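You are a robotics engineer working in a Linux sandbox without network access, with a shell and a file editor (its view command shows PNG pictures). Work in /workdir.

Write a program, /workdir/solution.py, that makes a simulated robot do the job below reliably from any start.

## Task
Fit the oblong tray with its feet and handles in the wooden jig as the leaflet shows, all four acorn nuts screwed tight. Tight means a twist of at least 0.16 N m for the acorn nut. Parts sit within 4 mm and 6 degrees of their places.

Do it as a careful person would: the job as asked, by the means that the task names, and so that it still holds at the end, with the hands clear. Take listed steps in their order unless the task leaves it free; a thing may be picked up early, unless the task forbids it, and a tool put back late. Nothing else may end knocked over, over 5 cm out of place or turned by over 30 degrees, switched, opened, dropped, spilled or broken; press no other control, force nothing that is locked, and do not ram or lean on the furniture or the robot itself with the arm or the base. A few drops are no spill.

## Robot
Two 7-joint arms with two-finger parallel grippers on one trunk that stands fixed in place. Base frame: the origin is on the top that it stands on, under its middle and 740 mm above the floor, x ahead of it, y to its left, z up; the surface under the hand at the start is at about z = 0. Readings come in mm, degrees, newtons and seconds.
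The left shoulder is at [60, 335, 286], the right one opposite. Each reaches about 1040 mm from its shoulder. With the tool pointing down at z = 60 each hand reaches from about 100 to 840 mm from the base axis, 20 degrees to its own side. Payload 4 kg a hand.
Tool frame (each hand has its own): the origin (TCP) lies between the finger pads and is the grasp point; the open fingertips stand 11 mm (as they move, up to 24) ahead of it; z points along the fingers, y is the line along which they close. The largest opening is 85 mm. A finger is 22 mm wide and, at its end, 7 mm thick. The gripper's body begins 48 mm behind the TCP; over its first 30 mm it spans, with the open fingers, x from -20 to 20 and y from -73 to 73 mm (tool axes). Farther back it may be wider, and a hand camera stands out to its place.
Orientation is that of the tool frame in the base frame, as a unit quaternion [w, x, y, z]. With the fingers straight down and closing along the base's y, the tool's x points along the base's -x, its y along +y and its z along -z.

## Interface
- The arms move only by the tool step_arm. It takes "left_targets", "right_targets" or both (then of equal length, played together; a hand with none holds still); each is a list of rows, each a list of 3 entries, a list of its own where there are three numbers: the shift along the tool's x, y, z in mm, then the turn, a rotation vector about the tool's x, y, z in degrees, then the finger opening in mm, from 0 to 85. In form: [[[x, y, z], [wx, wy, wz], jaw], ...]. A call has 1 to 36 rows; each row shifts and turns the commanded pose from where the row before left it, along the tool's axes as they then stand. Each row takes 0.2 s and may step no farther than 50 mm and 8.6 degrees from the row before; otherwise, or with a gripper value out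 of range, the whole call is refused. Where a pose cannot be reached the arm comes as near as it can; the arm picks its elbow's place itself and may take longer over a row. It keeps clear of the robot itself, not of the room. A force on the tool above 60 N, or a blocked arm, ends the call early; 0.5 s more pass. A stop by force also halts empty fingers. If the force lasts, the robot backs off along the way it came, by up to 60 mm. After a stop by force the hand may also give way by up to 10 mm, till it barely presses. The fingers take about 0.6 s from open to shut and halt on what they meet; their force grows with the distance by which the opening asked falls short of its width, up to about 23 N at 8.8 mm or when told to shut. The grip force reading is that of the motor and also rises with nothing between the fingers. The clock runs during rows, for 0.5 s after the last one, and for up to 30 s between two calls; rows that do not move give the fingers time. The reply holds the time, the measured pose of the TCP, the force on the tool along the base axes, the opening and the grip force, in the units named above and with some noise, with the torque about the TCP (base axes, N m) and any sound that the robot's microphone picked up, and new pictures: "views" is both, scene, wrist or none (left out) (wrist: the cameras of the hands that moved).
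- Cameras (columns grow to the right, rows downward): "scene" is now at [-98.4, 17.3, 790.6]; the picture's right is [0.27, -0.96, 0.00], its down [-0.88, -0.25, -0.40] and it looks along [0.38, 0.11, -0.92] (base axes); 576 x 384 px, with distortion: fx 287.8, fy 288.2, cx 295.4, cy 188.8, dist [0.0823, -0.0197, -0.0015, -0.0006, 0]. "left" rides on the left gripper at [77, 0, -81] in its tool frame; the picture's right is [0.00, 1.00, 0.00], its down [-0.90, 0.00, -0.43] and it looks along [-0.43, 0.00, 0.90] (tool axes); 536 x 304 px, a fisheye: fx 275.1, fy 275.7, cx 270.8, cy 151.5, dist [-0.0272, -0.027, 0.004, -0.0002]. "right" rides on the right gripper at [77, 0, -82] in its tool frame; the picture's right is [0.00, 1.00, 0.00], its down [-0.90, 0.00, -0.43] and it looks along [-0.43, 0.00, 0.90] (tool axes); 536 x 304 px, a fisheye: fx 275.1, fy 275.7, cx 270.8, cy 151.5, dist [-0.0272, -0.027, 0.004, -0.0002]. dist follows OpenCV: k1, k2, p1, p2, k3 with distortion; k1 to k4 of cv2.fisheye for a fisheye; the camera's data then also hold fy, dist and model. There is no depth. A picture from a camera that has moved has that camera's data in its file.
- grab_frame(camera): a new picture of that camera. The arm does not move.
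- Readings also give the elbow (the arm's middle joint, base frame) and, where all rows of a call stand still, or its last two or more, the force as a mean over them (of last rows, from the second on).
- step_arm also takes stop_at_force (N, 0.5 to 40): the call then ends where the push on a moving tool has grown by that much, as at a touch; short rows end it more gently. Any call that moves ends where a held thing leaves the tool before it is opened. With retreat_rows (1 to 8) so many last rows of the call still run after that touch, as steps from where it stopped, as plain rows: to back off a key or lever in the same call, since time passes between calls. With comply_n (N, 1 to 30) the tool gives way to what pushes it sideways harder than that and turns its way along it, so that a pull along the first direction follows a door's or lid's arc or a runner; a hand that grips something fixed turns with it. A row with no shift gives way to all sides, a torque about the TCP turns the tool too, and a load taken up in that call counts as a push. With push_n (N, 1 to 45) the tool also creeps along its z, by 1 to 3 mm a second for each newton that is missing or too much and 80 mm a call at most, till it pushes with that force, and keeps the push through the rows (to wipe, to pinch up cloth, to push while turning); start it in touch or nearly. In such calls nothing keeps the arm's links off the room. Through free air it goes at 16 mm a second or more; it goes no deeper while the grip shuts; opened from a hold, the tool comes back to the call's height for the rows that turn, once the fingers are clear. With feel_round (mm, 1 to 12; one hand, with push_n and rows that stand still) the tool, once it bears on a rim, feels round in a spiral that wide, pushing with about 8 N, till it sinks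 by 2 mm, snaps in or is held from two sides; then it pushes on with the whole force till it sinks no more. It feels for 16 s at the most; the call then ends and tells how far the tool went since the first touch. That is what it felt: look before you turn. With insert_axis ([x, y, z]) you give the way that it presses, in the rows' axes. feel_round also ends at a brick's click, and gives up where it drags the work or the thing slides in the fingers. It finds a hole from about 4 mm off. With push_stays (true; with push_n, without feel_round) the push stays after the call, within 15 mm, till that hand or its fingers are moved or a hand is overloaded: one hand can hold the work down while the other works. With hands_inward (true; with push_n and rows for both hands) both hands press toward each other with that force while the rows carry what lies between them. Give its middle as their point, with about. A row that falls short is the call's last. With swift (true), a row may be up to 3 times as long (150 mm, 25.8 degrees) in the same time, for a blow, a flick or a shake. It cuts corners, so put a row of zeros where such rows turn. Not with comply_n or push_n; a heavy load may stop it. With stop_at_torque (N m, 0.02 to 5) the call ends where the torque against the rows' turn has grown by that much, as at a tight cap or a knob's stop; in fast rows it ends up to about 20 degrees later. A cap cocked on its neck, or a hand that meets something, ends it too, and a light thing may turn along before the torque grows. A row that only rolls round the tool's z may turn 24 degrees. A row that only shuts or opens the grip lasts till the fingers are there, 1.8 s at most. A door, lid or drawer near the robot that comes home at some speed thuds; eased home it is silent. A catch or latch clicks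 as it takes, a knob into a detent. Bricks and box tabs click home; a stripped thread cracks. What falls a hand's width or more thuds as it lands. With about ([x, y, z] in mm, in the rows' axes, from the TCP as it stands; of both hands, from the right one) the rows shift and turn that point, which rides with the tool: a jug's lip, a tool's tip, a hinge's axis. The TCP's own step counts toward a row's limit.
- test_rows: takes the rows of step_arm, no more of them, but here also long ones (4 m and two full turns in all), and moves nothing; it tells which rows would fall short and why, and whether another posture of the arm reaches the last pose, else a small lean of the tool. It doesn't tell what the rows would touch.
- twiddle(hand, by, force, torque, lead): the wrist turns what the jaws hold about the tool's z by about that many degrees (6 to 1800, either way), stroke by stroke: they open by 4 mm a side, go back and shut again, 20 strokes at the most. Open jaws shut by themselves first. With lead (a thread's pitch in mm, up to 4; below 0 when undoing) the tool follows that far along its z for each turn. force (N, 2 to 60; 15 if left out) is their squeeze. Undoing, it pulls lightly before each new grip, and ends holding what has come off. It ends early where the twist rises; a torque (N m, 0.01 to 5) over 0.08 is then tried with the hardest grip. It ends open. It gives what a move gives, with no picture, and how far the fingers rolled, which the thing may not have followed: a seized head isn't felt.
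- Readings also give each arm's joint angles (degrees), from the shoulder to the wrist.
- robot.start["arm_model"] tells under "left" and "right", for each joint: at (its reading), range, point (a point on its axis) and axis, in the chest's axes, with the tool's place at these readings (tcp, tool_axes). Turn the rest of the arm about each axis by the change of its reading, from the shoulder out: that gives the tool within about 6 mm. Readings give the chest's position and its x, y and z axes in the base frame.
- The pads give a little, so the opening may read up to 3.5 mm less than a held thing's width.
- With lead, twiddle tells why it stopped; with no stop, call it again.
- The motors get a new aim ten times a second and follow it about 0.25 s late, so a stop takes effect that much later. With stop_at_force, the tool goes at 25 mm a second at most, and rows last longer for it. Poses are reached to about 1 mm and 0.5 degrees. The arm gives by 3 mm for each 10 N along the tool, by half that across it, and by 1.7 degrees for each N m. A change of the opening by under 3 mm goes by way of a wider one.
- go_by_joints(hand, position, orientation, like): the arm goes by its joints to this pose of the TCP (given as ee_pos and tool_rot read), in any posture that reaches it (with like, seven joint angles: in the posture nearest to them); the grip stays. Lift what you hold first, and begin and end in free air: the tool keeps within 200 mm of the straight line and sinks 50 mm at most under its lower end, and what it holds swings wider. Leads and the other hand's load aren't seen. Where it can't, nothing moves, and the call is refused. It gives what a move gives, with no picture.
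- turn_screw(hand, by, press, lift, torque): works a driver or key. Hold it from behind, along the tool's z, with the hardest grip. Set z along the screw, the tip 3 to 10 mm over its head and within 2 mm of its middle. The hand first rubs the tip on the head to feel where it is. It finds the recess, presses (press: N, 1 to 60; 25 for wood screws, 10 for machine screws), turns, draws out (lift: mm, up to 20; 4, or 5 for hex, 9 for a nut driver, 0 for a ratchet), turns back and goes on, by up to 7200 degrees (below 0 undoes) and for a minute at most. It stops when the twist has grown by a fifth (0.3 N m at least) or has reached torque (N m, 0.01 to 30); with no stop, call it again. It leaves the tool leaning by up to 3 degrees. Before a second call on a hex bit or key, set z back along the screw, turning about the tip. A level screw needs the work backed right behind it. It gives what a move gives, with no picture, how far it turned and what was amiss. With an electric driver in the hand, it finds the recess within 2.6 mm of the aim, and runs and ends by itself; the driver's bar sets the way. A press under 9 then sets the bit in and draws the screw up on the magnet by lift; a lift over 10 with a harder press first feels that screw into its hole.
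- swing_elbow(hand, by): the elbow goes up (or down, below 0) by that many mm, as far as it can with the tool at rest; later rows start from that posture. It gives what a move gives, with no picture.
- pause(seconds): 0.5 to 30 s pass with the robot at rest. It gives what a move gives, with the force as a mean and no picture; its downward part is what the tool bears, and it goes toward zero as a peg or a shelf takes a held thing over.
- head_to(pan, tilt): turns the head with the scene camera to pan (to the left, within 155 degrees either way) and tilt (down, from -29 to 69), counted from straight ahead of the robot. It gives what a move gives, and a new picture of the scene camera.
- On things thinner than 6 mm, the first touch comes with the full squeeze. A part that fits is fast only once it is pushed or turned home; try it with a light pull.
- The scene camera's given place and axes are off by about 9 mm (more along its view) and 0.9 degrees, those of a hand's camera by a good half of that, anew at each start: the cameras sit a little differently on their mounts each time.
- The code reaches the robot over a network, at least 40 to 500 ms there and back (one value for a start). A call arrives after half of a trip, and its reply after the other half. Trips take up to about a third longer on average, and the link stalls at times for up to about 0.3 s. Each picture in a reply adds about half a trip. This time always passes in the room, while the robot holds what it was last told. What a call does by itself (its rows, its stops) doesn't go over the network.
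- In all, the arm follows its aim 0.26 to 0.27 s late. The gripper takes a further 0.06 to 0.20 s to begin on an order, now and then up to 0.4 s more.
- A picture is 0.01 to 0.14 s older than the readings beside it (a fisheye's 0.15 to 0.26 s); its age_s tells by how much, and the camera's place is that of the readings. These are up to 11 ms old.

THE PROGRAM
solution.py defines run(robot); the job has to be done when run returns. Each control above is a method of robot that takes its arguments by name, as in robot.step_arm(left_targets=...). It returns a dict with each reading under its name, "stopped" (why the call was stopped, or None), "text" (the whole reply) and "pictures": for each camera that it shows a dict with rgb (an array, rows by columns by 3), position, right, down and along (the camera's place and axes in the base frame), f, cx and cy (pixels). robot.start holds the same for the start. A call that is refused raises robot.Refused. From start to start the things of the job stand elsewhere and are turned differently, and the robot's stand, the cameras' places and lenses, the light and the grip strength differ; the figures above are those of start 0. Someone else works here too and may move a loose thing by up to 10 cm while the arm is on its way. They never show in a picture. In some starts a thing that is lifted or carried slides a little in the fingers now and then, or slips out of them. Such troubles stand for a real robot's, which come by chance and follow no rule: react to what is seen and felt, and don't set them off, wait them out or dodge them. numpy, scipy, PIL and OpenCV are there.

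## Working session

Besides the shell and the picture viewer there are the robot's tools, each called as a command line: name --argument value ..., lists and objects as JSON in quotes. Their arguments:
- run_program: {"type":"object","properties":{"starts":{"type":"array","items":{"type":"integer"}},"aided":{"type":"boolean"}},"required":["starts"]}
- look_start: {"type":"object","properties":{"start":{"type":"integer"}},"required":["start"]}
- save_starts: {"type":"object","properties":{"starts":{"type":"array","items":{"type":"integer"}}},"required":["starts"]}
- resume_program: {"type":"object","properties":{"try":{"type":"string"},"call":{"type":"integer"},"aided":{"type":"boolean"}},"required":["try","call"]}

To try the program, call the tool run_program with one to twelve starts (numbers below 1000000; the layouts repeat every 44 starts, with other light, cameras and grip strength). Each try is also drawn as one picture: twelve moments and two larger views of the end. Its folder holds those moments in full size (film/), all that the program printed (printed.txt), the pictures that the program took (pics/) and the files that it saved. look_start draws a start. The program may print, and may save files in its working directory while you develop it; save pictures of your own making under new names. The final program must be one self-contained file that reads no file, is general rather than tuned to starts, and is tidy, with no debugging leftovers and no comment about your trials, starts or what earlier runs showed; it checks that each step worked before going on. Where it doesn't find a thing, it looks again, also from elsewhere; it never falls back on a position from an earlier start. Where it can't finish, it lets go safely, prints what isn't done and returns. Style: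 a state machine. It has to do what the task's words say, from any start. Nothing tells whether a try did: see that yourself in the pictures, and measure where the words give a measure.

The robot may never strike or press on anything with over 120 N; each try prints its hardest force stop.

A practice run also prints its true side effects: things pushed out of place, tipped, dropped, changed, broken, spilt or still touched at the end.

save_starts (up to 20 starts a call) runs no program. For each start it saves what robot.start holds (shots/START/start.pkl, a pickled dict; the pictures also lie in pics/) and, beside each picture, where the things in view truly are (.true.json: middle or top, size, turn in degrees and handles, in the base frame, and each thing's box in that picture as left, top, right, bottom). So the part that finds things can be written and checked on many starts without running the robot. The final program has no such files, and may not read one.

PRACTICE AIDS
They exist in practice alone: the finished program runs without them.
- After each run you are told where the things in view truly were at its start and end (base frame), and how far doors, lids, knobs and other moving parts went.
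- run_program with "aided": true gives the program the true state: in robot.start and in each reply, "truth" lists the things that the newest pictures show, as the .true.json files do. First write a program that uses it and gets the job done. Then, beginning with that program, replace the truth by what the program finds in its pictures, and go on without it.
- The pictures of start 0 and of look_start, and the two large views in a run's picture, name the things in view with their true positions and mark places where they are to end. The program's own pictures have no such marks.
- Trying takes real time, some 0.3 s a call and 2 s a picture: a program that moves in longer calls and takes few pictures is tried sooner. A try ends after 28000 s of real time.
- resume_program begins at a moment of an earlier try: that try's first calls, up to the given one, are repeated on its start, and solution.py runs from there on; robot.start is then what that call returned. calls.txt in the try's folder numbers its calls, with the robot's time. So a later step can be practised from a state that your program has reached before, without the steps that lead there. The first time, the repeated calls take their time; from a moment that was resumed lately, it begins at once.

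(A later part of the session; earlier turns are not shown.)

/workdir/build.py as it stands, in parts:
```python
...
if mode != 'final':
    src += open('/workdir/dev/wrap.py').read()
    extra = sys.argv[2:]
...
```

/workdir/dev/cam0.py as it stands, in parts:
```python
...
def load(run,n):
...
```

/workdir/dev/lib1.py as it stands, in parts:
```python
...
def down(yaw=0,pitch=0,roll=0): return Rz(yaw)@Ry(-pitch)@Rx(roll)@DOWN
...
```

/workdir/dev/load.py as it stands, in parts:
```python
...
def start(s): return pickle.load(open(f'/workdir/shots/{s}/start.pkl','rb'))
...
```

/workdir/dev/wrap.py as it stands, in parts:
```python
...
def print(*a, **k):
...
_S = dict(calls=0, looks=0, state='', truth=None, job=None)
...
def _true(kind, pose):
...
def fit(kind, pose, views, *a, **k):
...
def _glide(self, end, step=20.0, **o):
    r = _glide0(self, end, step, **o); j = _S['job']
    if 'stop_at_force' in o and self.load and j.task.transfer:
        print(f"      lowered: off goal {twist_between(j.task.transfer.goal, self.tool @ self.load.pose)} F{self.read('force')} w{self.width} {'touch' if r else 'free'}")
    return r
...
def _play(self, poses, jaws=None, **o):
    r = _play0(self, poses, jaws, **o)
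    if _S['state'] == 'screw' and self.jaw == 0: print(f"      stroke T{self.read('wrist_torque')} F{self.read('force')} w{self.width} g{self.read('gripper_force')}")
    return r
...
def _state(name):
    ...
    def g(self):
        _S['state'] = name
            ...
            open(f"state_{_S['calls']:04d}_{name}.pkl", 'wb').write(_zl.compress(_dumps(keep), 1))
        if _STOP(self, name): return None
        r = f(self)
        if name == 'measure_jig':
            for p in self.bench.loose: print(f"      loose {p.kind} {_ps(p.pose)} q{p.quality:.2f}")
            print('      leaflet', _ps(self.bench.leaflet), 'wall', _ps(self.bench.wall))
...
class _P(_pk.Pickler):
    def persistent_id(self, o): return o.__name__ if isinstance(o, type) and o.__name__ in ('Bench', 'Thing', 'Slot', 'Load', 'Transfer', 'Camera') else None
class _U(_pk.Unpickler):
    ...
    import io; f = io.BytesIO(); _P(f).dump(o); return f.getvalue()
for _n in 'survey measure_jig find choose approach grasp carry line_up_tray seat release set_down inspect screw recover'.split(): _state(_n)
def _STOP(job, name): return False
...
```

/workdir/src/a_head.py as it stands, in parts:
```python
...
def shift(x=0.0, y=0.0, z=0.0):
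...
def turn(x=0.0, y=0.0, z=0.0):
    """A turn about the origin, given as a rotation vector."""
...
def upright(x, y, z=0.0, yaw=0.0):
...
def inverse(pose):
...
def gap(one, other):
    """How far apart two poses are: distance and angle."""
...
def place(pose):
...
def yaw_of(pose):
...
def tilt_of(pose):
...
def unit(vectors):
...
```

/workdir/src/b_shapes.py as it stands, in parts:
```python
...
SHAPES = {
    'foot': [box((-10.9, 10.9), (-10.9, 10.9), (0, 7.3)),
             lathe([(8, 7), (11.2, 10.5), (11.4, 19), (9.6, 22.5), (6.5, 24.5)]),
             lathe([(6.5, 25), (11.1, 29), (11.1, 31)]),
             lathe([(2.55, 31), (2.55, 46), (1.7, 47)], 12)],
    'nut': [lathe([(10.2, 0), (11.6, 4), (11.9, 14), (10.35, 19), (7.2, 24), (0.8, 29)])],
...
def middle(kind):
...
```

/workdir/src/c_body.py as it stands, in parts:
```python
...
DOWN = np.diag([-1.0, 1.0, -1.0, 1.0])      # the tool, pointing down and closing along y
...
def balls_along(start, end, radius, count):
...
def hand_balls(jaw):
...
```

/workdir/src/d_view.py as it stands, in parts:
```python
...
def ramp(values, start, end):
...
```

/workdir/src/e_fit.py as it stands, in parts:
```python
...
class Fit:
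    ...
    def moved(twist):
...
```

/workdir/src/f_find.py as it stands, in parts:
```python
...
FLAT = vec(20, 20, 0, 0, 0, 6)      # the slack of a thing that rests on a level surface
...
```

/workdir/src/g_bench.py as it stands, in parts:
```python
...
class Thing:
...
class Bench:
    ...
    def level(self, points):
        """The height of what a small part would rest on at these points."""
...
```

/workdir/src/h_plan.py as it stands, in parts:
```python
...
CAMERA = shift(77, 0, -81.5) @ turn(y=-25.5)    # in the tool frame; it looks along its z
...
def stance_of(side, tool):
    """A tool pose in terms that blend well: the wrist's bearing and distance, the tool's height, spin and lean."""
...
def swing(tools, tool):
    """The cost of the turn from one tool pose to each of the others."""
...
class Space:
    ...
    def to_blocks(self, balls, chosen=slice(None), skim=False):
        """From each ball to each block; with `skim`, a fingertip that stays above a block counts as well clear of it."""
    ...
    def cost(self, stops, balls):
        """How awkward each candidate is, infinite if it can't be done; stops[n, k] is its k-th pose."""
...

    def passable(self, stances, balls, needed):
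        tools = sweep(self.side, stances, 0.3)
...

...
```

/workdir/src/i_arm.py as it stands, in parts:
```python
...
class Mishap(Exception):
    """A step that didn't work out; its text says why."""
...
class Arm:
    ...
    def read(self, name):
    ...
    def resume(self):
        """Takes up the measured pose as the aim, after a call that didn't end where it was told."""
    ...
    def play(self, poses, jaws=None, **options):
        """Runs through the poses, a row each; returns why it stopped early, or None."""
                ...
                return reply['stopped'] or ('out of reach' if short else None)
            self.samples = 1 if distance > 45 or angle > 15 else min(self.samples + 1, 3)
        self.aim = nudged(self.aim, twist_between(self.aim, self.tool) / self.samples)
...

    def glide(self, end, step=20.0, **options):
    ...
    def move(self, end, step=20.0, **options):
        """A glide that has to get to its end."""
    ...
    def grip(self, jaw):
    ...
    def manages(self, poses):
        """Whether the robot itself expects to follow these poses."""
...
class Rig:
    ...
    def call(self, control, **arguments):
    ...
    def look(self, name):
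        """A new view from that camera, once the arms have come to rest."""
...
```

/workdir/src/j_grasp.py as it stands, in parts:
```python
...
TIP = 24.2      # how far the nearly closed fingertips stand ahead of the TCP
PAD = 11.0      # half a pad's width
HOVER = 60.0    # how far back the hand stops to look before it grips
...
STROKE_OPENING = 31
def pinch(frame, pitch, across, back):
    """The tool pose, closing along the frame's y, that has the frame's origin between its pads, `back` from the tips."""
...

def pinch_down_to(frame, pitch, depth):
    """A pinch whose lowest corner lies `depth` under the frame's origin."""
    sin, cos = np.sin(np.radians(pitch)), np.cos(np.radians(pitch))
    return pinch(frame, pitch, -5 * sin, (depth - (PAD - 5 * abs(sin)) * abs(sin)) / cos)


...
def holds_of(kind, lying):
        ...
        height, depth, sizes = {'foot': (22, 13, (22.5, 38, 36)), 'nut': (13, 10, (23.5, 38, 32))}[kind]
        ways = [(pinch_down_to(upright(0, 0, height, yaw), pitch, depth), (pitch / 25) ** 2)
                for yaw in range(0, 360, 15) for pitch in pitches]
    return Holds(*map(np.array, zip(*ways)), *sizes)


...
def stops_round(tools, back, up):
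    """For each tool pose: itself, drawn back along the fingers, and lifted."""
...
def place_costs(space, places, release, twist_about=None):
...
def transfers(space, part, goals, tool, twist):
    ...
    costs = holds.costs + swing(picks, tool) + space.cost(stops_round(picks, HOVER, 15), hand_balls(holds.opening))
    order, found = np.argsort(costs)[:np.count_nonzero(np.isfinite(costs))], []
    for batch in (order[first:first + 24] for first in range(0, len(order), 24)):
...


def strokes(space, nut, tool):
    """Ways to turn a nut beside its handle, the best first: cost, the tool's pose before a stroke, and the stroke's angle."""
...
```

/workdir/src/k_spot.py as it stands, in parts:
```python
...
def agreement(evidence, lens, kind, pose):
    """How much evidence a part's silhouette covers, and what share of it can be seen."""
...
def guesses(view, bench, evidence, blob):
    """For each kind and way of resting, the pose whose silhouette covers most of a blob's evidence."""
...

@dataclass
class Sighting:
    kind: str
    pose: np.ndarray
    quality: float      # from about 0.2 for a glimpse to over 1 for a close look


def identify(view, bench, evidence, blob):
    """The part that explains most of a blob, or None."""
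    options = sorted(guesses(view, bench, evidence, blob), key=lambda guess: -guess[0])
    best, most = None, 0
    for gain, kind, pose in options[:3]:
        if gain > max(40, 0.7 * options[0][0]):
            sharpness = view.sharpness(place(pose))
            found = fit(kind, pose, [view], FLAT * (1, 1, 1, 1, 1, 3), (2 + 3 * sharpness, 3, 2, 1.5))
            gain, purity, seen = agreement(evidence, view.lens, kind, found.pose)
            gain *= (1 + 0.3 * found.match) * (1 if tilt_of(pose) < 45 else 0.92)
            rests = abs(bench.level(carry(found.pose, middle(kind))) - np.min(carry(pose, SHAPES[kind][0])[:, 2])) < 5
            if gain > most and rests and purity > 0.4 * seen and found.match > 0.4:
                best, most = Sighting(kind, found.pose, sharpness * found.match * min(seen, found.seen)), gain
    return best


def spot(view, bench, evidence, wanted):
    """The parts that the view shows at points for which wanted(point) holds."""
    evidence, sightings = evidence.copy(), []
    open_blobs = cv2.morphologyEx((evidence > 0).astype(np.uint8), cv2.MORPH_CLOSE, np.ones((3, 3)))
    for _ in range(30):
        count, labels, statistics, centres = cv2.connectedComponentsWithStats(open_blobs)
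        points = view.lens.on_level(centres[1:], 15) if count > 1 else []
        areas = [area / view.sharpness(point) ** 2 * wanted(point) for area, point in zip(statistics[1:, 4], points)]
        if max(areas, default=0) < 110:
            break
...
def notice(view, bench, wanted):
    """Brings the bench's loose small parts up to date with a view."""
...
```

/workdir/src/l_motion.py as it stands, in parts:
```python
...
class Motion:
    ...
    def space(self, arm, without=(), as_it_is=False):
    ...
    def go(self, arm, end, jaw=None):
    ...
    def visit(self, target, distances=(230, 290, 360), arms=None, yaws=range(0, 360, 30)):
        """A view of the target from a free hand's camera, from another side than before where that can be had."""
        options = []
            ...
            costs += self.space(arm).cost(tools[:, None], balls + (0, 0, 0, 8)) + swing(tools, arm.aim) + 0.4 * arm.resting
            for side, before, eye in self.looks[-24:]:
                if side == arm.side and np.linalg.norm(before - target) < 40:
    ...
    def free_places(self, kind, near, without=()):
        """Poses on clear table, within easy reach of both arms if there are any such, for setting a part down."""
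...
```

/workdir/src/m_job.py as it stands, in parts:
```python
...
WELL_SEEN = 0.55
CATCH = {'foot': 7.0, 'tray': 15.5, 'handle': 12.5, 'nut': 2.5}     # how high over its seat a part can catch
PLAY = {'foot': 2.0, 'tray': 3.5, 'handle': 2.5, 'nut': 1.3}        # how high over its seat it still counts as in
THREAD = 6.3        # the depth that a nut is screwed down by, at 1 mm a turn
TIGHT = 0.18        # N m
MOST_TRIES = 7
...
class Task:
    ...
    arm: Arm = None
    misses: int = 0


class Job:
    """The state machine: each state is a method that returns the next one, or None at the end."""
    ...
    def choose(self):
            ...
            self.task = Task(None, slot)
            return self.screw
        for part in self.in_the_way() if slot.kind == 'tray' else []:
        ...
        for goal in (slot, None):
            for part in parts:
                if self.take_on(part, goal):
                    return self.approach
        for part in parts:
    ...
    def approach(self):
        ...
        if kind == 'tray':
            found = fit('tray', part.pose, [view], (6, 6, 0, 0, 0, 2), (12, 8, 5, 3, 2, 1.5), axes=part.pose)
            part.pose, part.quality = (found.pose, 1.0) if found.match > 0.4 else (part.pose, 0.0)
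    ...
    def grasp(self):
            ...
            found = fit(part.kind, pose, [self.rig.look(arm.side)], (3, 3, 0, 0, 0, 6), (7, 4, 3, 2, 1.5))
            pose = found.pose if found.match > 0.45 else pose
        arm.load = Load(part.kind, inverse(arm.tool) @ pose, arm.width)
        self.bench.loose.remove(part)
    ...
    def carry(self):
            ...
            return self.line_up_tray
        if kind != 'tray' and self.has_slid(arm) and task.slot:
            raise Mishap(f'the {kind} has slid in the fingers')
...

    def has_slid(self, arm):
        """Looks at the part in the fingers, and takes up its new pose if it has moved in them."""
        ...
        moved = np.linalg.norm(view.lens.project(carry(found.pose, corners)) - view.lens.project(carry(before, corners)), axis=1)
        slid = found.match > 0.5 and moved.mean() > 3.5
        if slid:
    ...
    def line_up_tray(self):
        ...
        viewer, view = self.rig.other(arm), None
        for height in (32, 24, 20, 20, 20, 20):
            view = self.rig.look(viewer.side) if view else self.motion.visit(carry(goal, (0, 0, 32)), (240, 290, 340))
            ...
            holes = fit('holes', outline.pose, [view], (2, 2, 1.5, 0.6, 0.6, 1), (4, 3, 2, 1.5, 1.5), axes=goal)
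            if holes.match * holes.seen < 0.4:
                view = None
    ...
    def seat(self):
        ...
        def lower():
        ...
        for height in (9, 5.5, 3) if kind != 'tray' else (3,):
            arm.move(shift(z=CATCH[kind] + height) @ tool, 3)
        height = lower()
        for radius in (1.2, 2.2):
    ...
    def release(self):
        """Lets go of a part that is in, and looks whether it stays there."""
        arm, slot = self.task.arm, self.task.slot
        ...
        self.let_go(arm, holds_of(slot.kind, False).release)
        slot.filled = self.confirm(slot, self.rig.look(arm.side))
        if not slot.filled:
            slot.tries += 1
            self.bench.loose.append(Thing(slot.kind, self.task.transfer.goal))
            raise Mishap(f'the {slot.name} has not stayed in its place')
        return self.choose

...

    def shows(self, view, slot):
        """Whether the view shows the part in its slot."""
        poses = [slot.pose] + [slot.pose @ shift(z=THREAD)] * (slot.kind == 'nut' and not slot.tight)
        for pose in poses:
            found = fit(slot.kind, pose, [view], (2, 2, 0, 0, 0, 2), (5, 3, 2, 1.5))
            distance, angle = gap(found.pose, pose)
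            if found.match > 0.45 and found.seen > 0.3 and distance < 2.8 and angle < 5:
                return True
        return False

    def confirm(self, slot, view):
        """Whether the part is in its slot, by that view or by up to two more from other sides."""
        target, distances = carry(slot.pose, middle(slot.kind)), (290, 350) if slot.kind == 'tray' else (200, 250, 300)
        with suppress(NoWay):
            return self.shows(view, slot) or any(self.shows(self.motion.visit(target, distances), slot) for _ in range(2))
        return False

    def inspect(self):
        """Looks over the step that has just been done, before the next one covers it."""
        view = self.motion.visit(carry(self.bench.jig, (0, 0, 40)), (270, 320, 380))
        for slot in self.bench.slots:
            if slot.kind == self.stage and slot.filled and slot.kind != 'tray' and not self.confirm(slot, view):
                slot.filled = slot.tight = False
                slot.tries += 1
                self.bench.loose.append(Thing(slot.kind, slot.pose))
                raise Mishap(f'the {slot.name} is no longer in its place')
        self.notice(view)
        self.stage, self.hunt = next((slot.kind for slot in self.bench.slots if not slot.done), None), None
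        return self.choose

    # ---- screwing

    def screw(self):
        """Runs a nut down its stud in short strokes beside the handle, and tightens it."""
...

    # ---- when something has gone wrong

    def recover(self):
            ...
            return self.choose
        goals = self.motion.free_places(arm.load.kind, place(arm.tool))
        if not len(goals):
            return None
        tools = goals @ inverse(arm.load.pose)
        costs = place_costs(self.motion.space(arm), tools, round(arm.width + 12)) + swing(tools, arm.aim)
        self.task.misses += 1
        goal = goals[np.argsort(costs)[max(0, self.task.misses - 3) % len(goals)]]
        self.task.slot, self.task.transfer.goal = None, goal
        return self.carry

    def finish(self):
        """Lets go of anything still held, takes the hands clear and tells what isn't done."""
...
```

View /workdir/tmp/m.png

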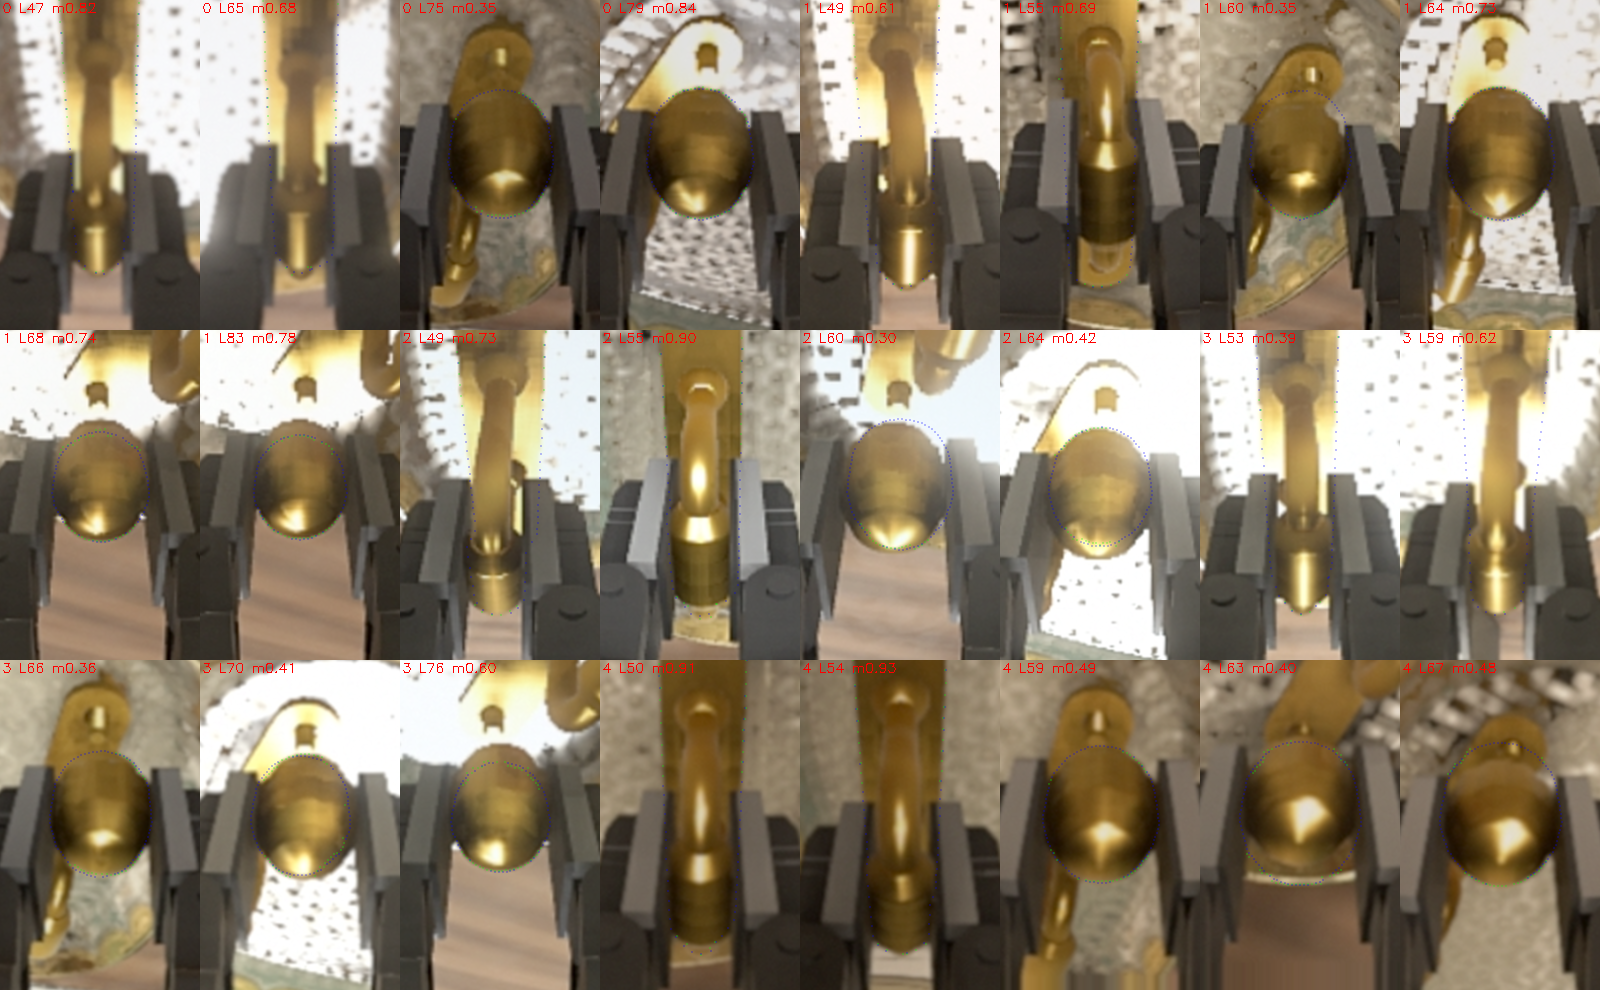

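```bash
cd /workdir; cat > tmp/sub.py <<'EOF'
def sub(f,a,b):
    f='/workdir/src/'+f if not f.startswith(('dev/','tmp/')) else '/workdir/'+f
    s=open(f).read(); assert s.count(a)==1,(f,s.count(a),a); open(f,'w').write(s.replace(a,b))
def between(f,a,z,b):
    f='/workdir/src/'+f if not f.startswith(('dev/','tmp/')) else '/workdir/'+f
    s=open(f).read(); assert s.count(a)==1,(f,s.count(a),a); i=s.index(a); j=s.index(z,i+1) if z else len(s); open(f,'w').write(s[:i]+b+s[j:])
EOF
python3 - <<'EOF'
exec(open('/workdir/tmp/sub.py').read())
# spotter: standing first
between('k_spot.py','def identify(','def spot(','''def identify(view, bench, evidence, blob):
    """The part that explains most of a blob, or None; one that stands is the likelier."""
    options = sorted(((gain * (1 if tilt_of(pose) < 45 else 0.8), kind, pose)
                      for gain, kind, pose in guesses(view, bench, evidence, blob)), key=lambda guess: -guess[0])
    best, most = None, 0
    for gain, kind, pose in options[:4]:
        if gain > max(40, 0.6 * options[0][0]):
            sharpness = view.sharpness(place(pose))
            found = fit(kind, pose, [view], FLAT * (1, 1, 1, 1, 1, 3), (2 + 3 * sharpness, 3, 2, 1.5))
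            gain, purity, seen = agreement(evidence, view.lens, kind, found.pose)
            gain *= (1 + found.match) * (1 if tilt_of(pose) < 45 else 0.8)
            rests = abs(bench.level(carry(found.pose, middle(kind))) - np.min(carry(pose, SHAPES[kind][0])[:, 2])) < 5
            if gain > most and rests and purity > 0.4 * seen and found.match > 0.4:
                best, most = Sighting(kind, found.pose, min(sharpness, 1.4) * found.match * seen * found.seen), gain
    return best


''')
# holds: fingers off the middle, sight line
sub('j_grasp.py','''def pinch_down_to(frame, pitch, depth):
    """A pinch whose lowest corner lies `depth` under the frame's origin."""
    sin, cos = np.sin(np.radians(pitch)), np.cos(np.radians(pitch))
    return pinch(frame, pitch, -5 * sin, (depth - (PAD - 5 * abs(sin)) * abs(sin)) / cos)''','''def pinch_down_to(frame, pitch, depth, across=0.0):
    """A pinch whose lowest corner lies `depth` under the frame's origin."""
    sin, cos = np.sin(np.radians(pitch)), np.cos(np.radians(pitch))
    across -= 5 * sin
    return pinch(frame, pitch, across, (depth - PAD * abs(sin) - across * sin) / cos)''')
sub('j_grasp.py','''        ways = [(pinch_down_to(upright(0, 0, height, yaw), pitch, depth), (pitch / 25) ** 2)
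                for yaw in range(0, 360, 15) for pitch in pitches]''','''        ways = [(pinch_down_to(upright(0, 0, height, yaw), pitch, depth, across), (pitch / 25) ** 2 + (across / 6) ** 2)
                for yaw in range(0, 360, 15) for pitch in pitches for across in ((0, 5, -5) if abs(pitch) < 15 else (0,))]''')
sub('j_grasp.py','''    order, found = np.argsort''','''    costs += space.blindness(stops_round(picks, HOVER, 15)[:, :3], carry(part.pose, middle(part.kind))).sum(1)
    order, found = np.argsort''')
sub('h_plan.py','''    def passable(self''','''    def blindness(self, tools, target):
        """For each tool pose, 1 if something stands between its camera and the target, else 0."""
        sight = balls_along((tools @ CAMERA)[..., :3, 3], target, 6, 12)[..., :-1, :]
        near = self.to_blocks(np.r_[target, 250]) < 0
        return 1.0 * (self.to_blocks(sight, near).min((-2, -1)) < 0)

    def passable(self''')
sub('l_motion.py','''            for side, before, eye in self.looks''','''            costs += 2 * ramp(unit(target - eyes) @ self.bench.wall[:3, 1], 0.3, -0.2)
            for side, before, eye in self.looks''')
sub('l_motion.py','''        """A view of the target from a free hand's camera, from another side than before where that can be had."""''',
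'''        """A view of the target from a free hand's camera.

        Where it can be had, it is from another side than before, and toward the wall, so that no lamp glares on the metal.
        """''')
sub('i_arm.py','''            self.samples = 1 if distance''','''            if 'stop_at_torque' in options:
                return None
            self.samples = 1 if distance''')
# job
sub('m_job.py',"TIGHT = 0.18        # N m","TWISTS = (0.24, 0.21, 0.19)     # N m; a weak grip may slide at the higher ones")
sub('m_job.py','''        for part in parts:
            part.tries += 2
''','''        for part in parts:
            part.tries, part.quality = part.tries + 2, WELL_SEEN - 0.1
''')
sub('m_job.py',"(6, 6, 0, 0, 0, 2), (12, 8, 5, 3, 2, 1.5), axes=part.pose)","(0.3, 6, 0, 0, 0, 0.3), (12, 8, 5, 3, 2, 1.5), axes=part.pose)")
sub('m_job.py','''            pose = found.pose if found.match > 0.45 else pose
''','''            centred = shift(*-arm.tool[:3, 1] * carry(inverse(arm.tool), carry(pose, middle(part.kind)))[1]) @ pose
            pose = found.pose if found.match > 0.6 else centred
''')
between('m_job.py','''        if kind != 'tray' and self.has_slid(arm) and task.slot:''','    def has_slid','''        if (kind == 'foot' or kind != 'tray' and not task.slot) and self.has_slid(arm) and task.slot:
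            raise Mishap(f'the {kind} has slid in the fingers')
        return self.seat if task.slot else self.set_down

''')
sub('m_job.py','''        slid = found.match > 0.5 and moved.mean() > 3.5''','''        slid = found.match > 0.65 and moved.mean() > 3.5''')
sub('m_job.py','''        for height in (32, 24, 20, 20, 20, 20):''','''        for height, needed in zip((32, 24, 22, 22, 22, 22, 22, 22), np.linspace(0.7, 0.35, 8)):''')
sub('m_job.py','''holes.match * holes.seen < 0.4:''','''holes.match * holes.seen < needed:''')
sub('m_job.py','''            arm.move(shift(z=CATCH[kind] + height) @ tool, 3)
        height = lower()''','''            if arm.glide(shift(z=CATCH[kind] + height) @ tool, 3, stop_at_force=3):
                break
        height = lower()''')
sub('m_job.py','''        slot.filled = self.confirm(slot, self.rig.look(arm.side))''','''        slot.filled = slot.kind == 'nut' or self.confirm(slot, self.rig.look(arm.side))''')
sub('m_job.py','''        """Lets go of a part that is in, and looks whether it stays there."""''','''        """Lets go of a part that is in, and looks whether it stays there; a nut is felt for as it is screwed down."""''')
between('m_job.py','    def shows(','    # ---- screwing','''    def shows(self, view, slot):
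        """Whether the view shows the part in its slot."""
        found = fit(slot.kind, slot.pose, [view], (2, 2, 0, 0, 0, 2), (5, 3, 2, 1.5))
        distance, angle = gap(found.pose, slot.pose)
        return found.match > 0.45 and found.seen > 0.3 and distance < (2.8 if slot.kind == 'foot' else 4) and angle < 5

    def confirm(self, slot, view):
        """Whether the part is in its slot, by that view or by up to three more from other sides."""
        target, distances = carry(slot.pose, middle(slot.kind)), (290, 350) if slot.kind == 'tray' else (200, 250, 300)
        with suppress(NoWay):
            return self.shows(view, slot) or any(self.shows(self.motion.visit(target, distances), slot) for _ in range(3))
        return False

    def inspect(self):
        """Looks over the step that has just been done, before the next one covers it."""
        view = self.motion.visit(carry(self.bench.jig, (0, 0, 40)), (270, 320, 380))
        for slot in self.bench.slots:
            if slot.kind == self.stage and slot.filled and slot.kind in ('foot', 'handle') and not self.confirm(slot, view):
                self.vacate(slot)
        self.notice(view)
        self.stage, self.hunt = next((slot.kind for slot in self.bench.slots if not slot.done), None), None
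        return self.choose

    def vacate(self, slot):
        """Gives up a part that isn't in its slot after all; it is then looked for round there."""
        slot.filled = False
        slot.tries += 1
        self.bench.loose.append(Thing(slot.kind, slot.pose))
        raise Mishap(f'the {slot.name} has not stayed in its place')

''')
sub('m_job.py','''        if not slot.filled:
            slot.tries += 1
            self.bench.loose.append(Thing(slot.kind, self.task.transfer.goal))
            raise Mishap(f'the {slot.name} has not stayed in its place')
''','''        if not slot.filled:
            self.vacate(slot)
''')
between('m_job.py','    def screw(self)','    # ---- when something','''    def reach_nut(self):
        """Brings a hand's open fingers down round the nut that is to be screwed."""
        task, slot = self.task, self.task.slot
        slot.tries += 1
        options = [(stroke.cost + 0.6 * arm.resting, arm, stroke) for arm in self.rig.arms
                   for stroke in strokes(self.motion.space(arm, [slot]), slot.pose, arm.aim)]
        for _, arm, stroke in sorted(options, key=lambda option: option[0])[:8]:
            with suppress(NoWay):
                self.motion.go(arm, stroke.at(stroke.first) @ shift(z=-40), STROKE_OPENING + 3)
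                if arm.manages([stroke.at(roll) for roll in np.linspace(stroke.first, stroke.last, 3)]):
                    task.arm, task.stroke = arm, stroke
                    for back, step in ((26, 6), (12, 3), (0, 2)):
                        arm.move(stroke.at(stroke.first) @ shift(z=-back), step, stop_at_force=4)
                    return self.run_down
        raise Mishap(f'no hand can turn the {slot.name}')

    def run_down(self):
        """Turns the nut in short strokes beside the handle until it resists."""
        task, arm, stroke = self.task, self.task.arm, self.task.stroke
        while task.turned < 1.6 * THREAD * 360:
            poses, jaws = [], []
            for roll in (stroke.roll_of(arm.aim), stroke.last, stroke.last):
                back, onward = stroke.rows(roll, stroke.first), stroke.rows(stroke.first, stroke.last)
                poses += back + onward
                jaws += [STROKE_OPENING] * len(back) + [0] * len(onward)
            if arm.play(poses, jaws, stop_at_torque=0.12):
                return self.tighten
            task.turned += 3 * (stroke.last - stroke.first)
            if abs(arm.width - holds_of('nut', False).width) > 3:
                self.vacate(task.slot)
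        return self.tighten

    def tighten(self):
        """Twists the nut with the hardest grip until the wrist feels that it is tight."""
        task, arm, stroke = self.task, self.task.arm, self.task.stroke
        roll = float(np.clip(-12, stroke.first, stroke.last - 24))
        for _ in range(3):
            arm.grip(STROKE_OPENING)
            arm.play(stroke.rows(stroke.roll_of(arm.aim), roll))
            twist = TWISTS[min(task.misses, len(TWISTS) - 1)]
            reply = self.rig.call('twiddle', hand=arm.side, by=24, force=60, torque=twist, lead=1)
            arm.resume()
            arm.jaw = arm.width
            if 'rose to the torque' in (reply['stopped'] or ''):
                return self.gauge
        task.misses += 1
        if task.misses > 5:
            raise Mishap(f'the {task.slot.name} does not get tight')
        return self.run_down

    def gauge(self):
        """Touches the tight nut's top, to make sure that it has come all the way down."""
        arm, slot, stroke = self.task.arm, self.task.slot, self.task.stroke
        tool = stroke.at(stroke.roll_of(arm.aim))
        arm.move(tool @ shift(z=-40), 6)
        arm.grip(0)
        touched = arm.glide(tool @ shift(z=-15), 1.5, stop_at_force=2.5)
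        slot.tight = bool(touched) and carry(inverse(slot.pose), carry(arm.tool, (0, 0, TIP)))[2] < NUT_HEIGHT + THREAD / 2
        arm.move(tool @ shift(z=-50), 6)
        if not slot.tight:
            raise Mishap(f'the {slot.name} binds before it is down')
        return self.choose

''')
sub('m_job.py','return self.screw','return self.reach_nut')
sub('m_job.py','''    misses: int = 0
''','''    misses: int = 0
    stroke: Stroke = None
    turned: float = 0.0
''')
sub('m_job.py','THREAD = 6.3 ','NUT_HEIGHT = 29.0\nTHREAD = 6.3 ')
between('j_grasp.py','def strokes(',None,'''@dataclass
class Stroke:
    """A way to turn a nut beside its handle: the tool rolls to and fro about a pose that closes across the handle."""
    tool: np.ndarray
    first: int
    last: int
    cost: float = 0.0

    def at(self, roll):
        return self.tool @ turn(z=roll)

    def roll_of(self, tool):
        return yaw_of(inverse(self.tool) @ tool)

    def rows(self, start, end):
        """The poses from one roll to another; the first, which hardly moves, gives the fingers time."""
        return [self.at(roll) for roll in np.linspace(start, end, int(np.ceil(abs(end - start) / 23.9)) + 1)]


def strokes(space, nut, tool):
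    """The strokes that the space's arm, with its tool at `tool`, has room for."""
    found = []
    outward = stance_of(space.side, nut @ DOWN)[0]
    for lean, across, (first, last) in itertools.product((0, 3, 6), (90, 270), ((-47, 47), (-47, 0), (0, 47), (-23, 23))):
        leaning = turn(z=outward) @ turn(y=-lean) @ turn(z=yaw_of(nut) - outward + across)
        stroke = Stroke(shift(*carry(nut, (0, 0, 13))) @ leaning @ DOWN @ shift(z=-16), first, last)
        along = np.array([stroke.at(roll) for roll in np.linspace(first, last, 9)])
        stops = np.concatenate([along, along[[0, -1]] @ shift(z=-40)])
        stroke.cost = space.cost(stops[None], hand_balls(STROKE_OPENING))[0] + lean + 94 / (last - first) + swing(along[:1], tool)[0]
        found.append(stroke)
    return [stroke for stroke in found if np.isfinite(stroke.cost)]
''')
between('m_job.py','''        goals = self.motion.free_places(arm.load.kind, place(arm.tool))''','    def finish','''        goals = self.motion.free_places(arm.load.kind, place(arm.tool))
        tools = goals @ inverse(arm.load.pose)
        costs = place_costs(self.motion.space(arm), tools, round(arm.width + 12)) + swing(tools, arm.aim) if len(goals) else []
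        for index in np.argsort(costs)[:12]:
            with suppress(NoWay):
                self.motion.go(arm, shift(z=25) @ tools[index])
                self.task.slot, self.task.transfer.goal = None, goals[index]
                return self.carry
        return None

''')
# dev wrapper
sub('dev/wrap.py',"inspect screw recover","inspect reach_nut run_down tighten gauge recover")
sub('dev/wrap.py',"_S['state'] == 'screw'","_S['state'] == 'run_down'")
sub('dev/wrap.py',"'Transfer', 'Camera')","'Transfer', 'Camera', 'Stroke')")
sub('dev/wrap.py',"""    if 'stop_at_force' in o and self.load and j.task.transfer:""","""    if 'stop_at_force' in o and _S['state'] == 'gauge': print(f"      gauge {carry(inverse(j.task.slot.pose), carry(self.tool, (0, 0, TIP)))} {r}"[:60])
    if 'stop_at_force' in o and self.load and j.task.transfer and (r or step < 2):""")
sub('dev/wrap.py',"""        if _STOP(self, name): return None
""","""        if _STOP(self, name): return None
        if name in ('seat', 'set_down') and self.task.arm.load and self.rig.robot.start.get('truth') is not None and self.task.arm.load.kind != 'tray':
            a = self.task.arm; self.rig.look(a.side); print('      HELD', a.load.kind, _true(a.load.kind, a.tool @ a.load.pose), 'w', a.width, a.load.width)
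""")
EOF
python3 build.py dev; python3 tmp/d2.py; python3 tmp/s2.py 0.25 '026*'
```

```text
2110 lines
foot [397.88 -89.39   0.  ] yaw 49.38 tilt 0.00 in jig frame [151.09  59.16   0.  ]
[('nut', array([ 387., -100.,    0.]), np.float64(0.48)), ('handle', array([320., -68.,   0.]), np.float64(0.8)), ('foot', array([398., -89.,   0.]), np.float64(1.23))]
left best room -0.7761160051983738 0
right best room -0.7761160051983738 0
nut [491.11  61.05   0.  ] yaw 6.12 tilt 0.00 in jig frame [-59.19  91.28   0.  ]
[('nut', array([514., 143.,   0.]), np.float64(0.72)), ('nut', array([451., 134.,   0.]), np.float64(0.91)), ('nut', array([491.,  61.,   0.]), np.float64(0.99))]
left best room 2.5215589139774193 10
right best room 2.5215589139774193 10
good 659 bad 27 of them well seen 10
```

View /workdir/tmp/m.png

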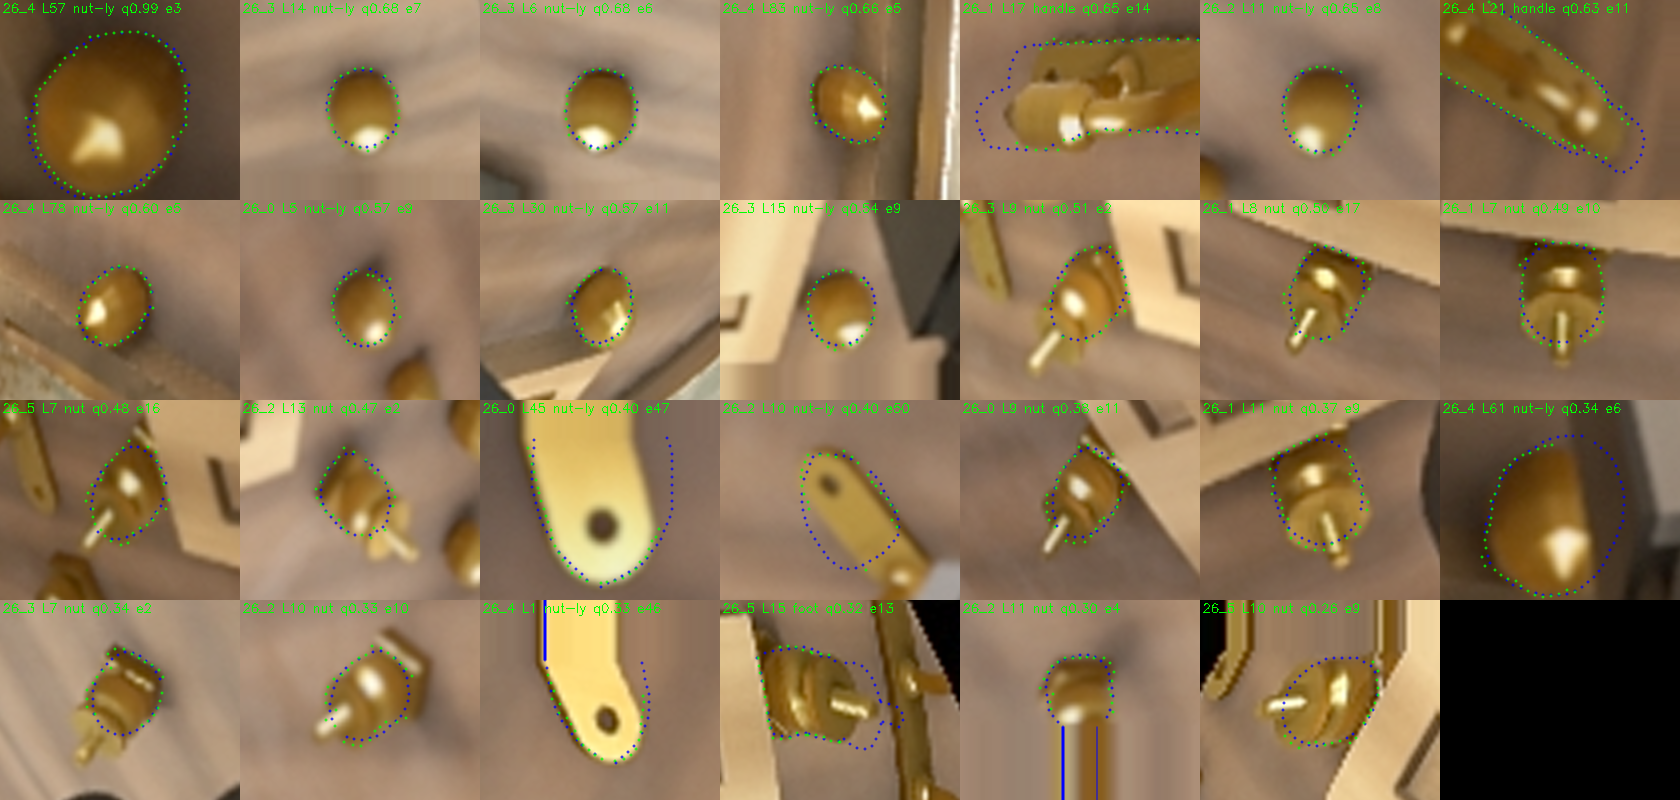

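```bash
cd /workdir && ls && wc -l src/*.py && ls runs | tail -20
```

```text
bak
build.py
dev
pics
runs
shots
solution.py
src
start0
tmp
   88 src/a_head.py
   67 src/b_shapes.py
   90 src/c_body.py
  168 src/d_view.py
  167 src/e_fit.py
   93 src/f_find.py
   99 src/g_bench.py
  142 src/h_plan.py
  168 src/i_arm.py
  141 src/j_grasp.py
  153 src/k_spot.py
  112 src/l_motion.py
  506 src/m_job.py
 1994 total
015_start0
016_start0
017_start0
018_start0
019_start0
020_start0
021_start0
022_start0
023_start0
024_start0
024_start2
024_start3
025_start0
025_start1
026_start0
026_start1
026_start2
026_start3
026_start4
026_start5
```

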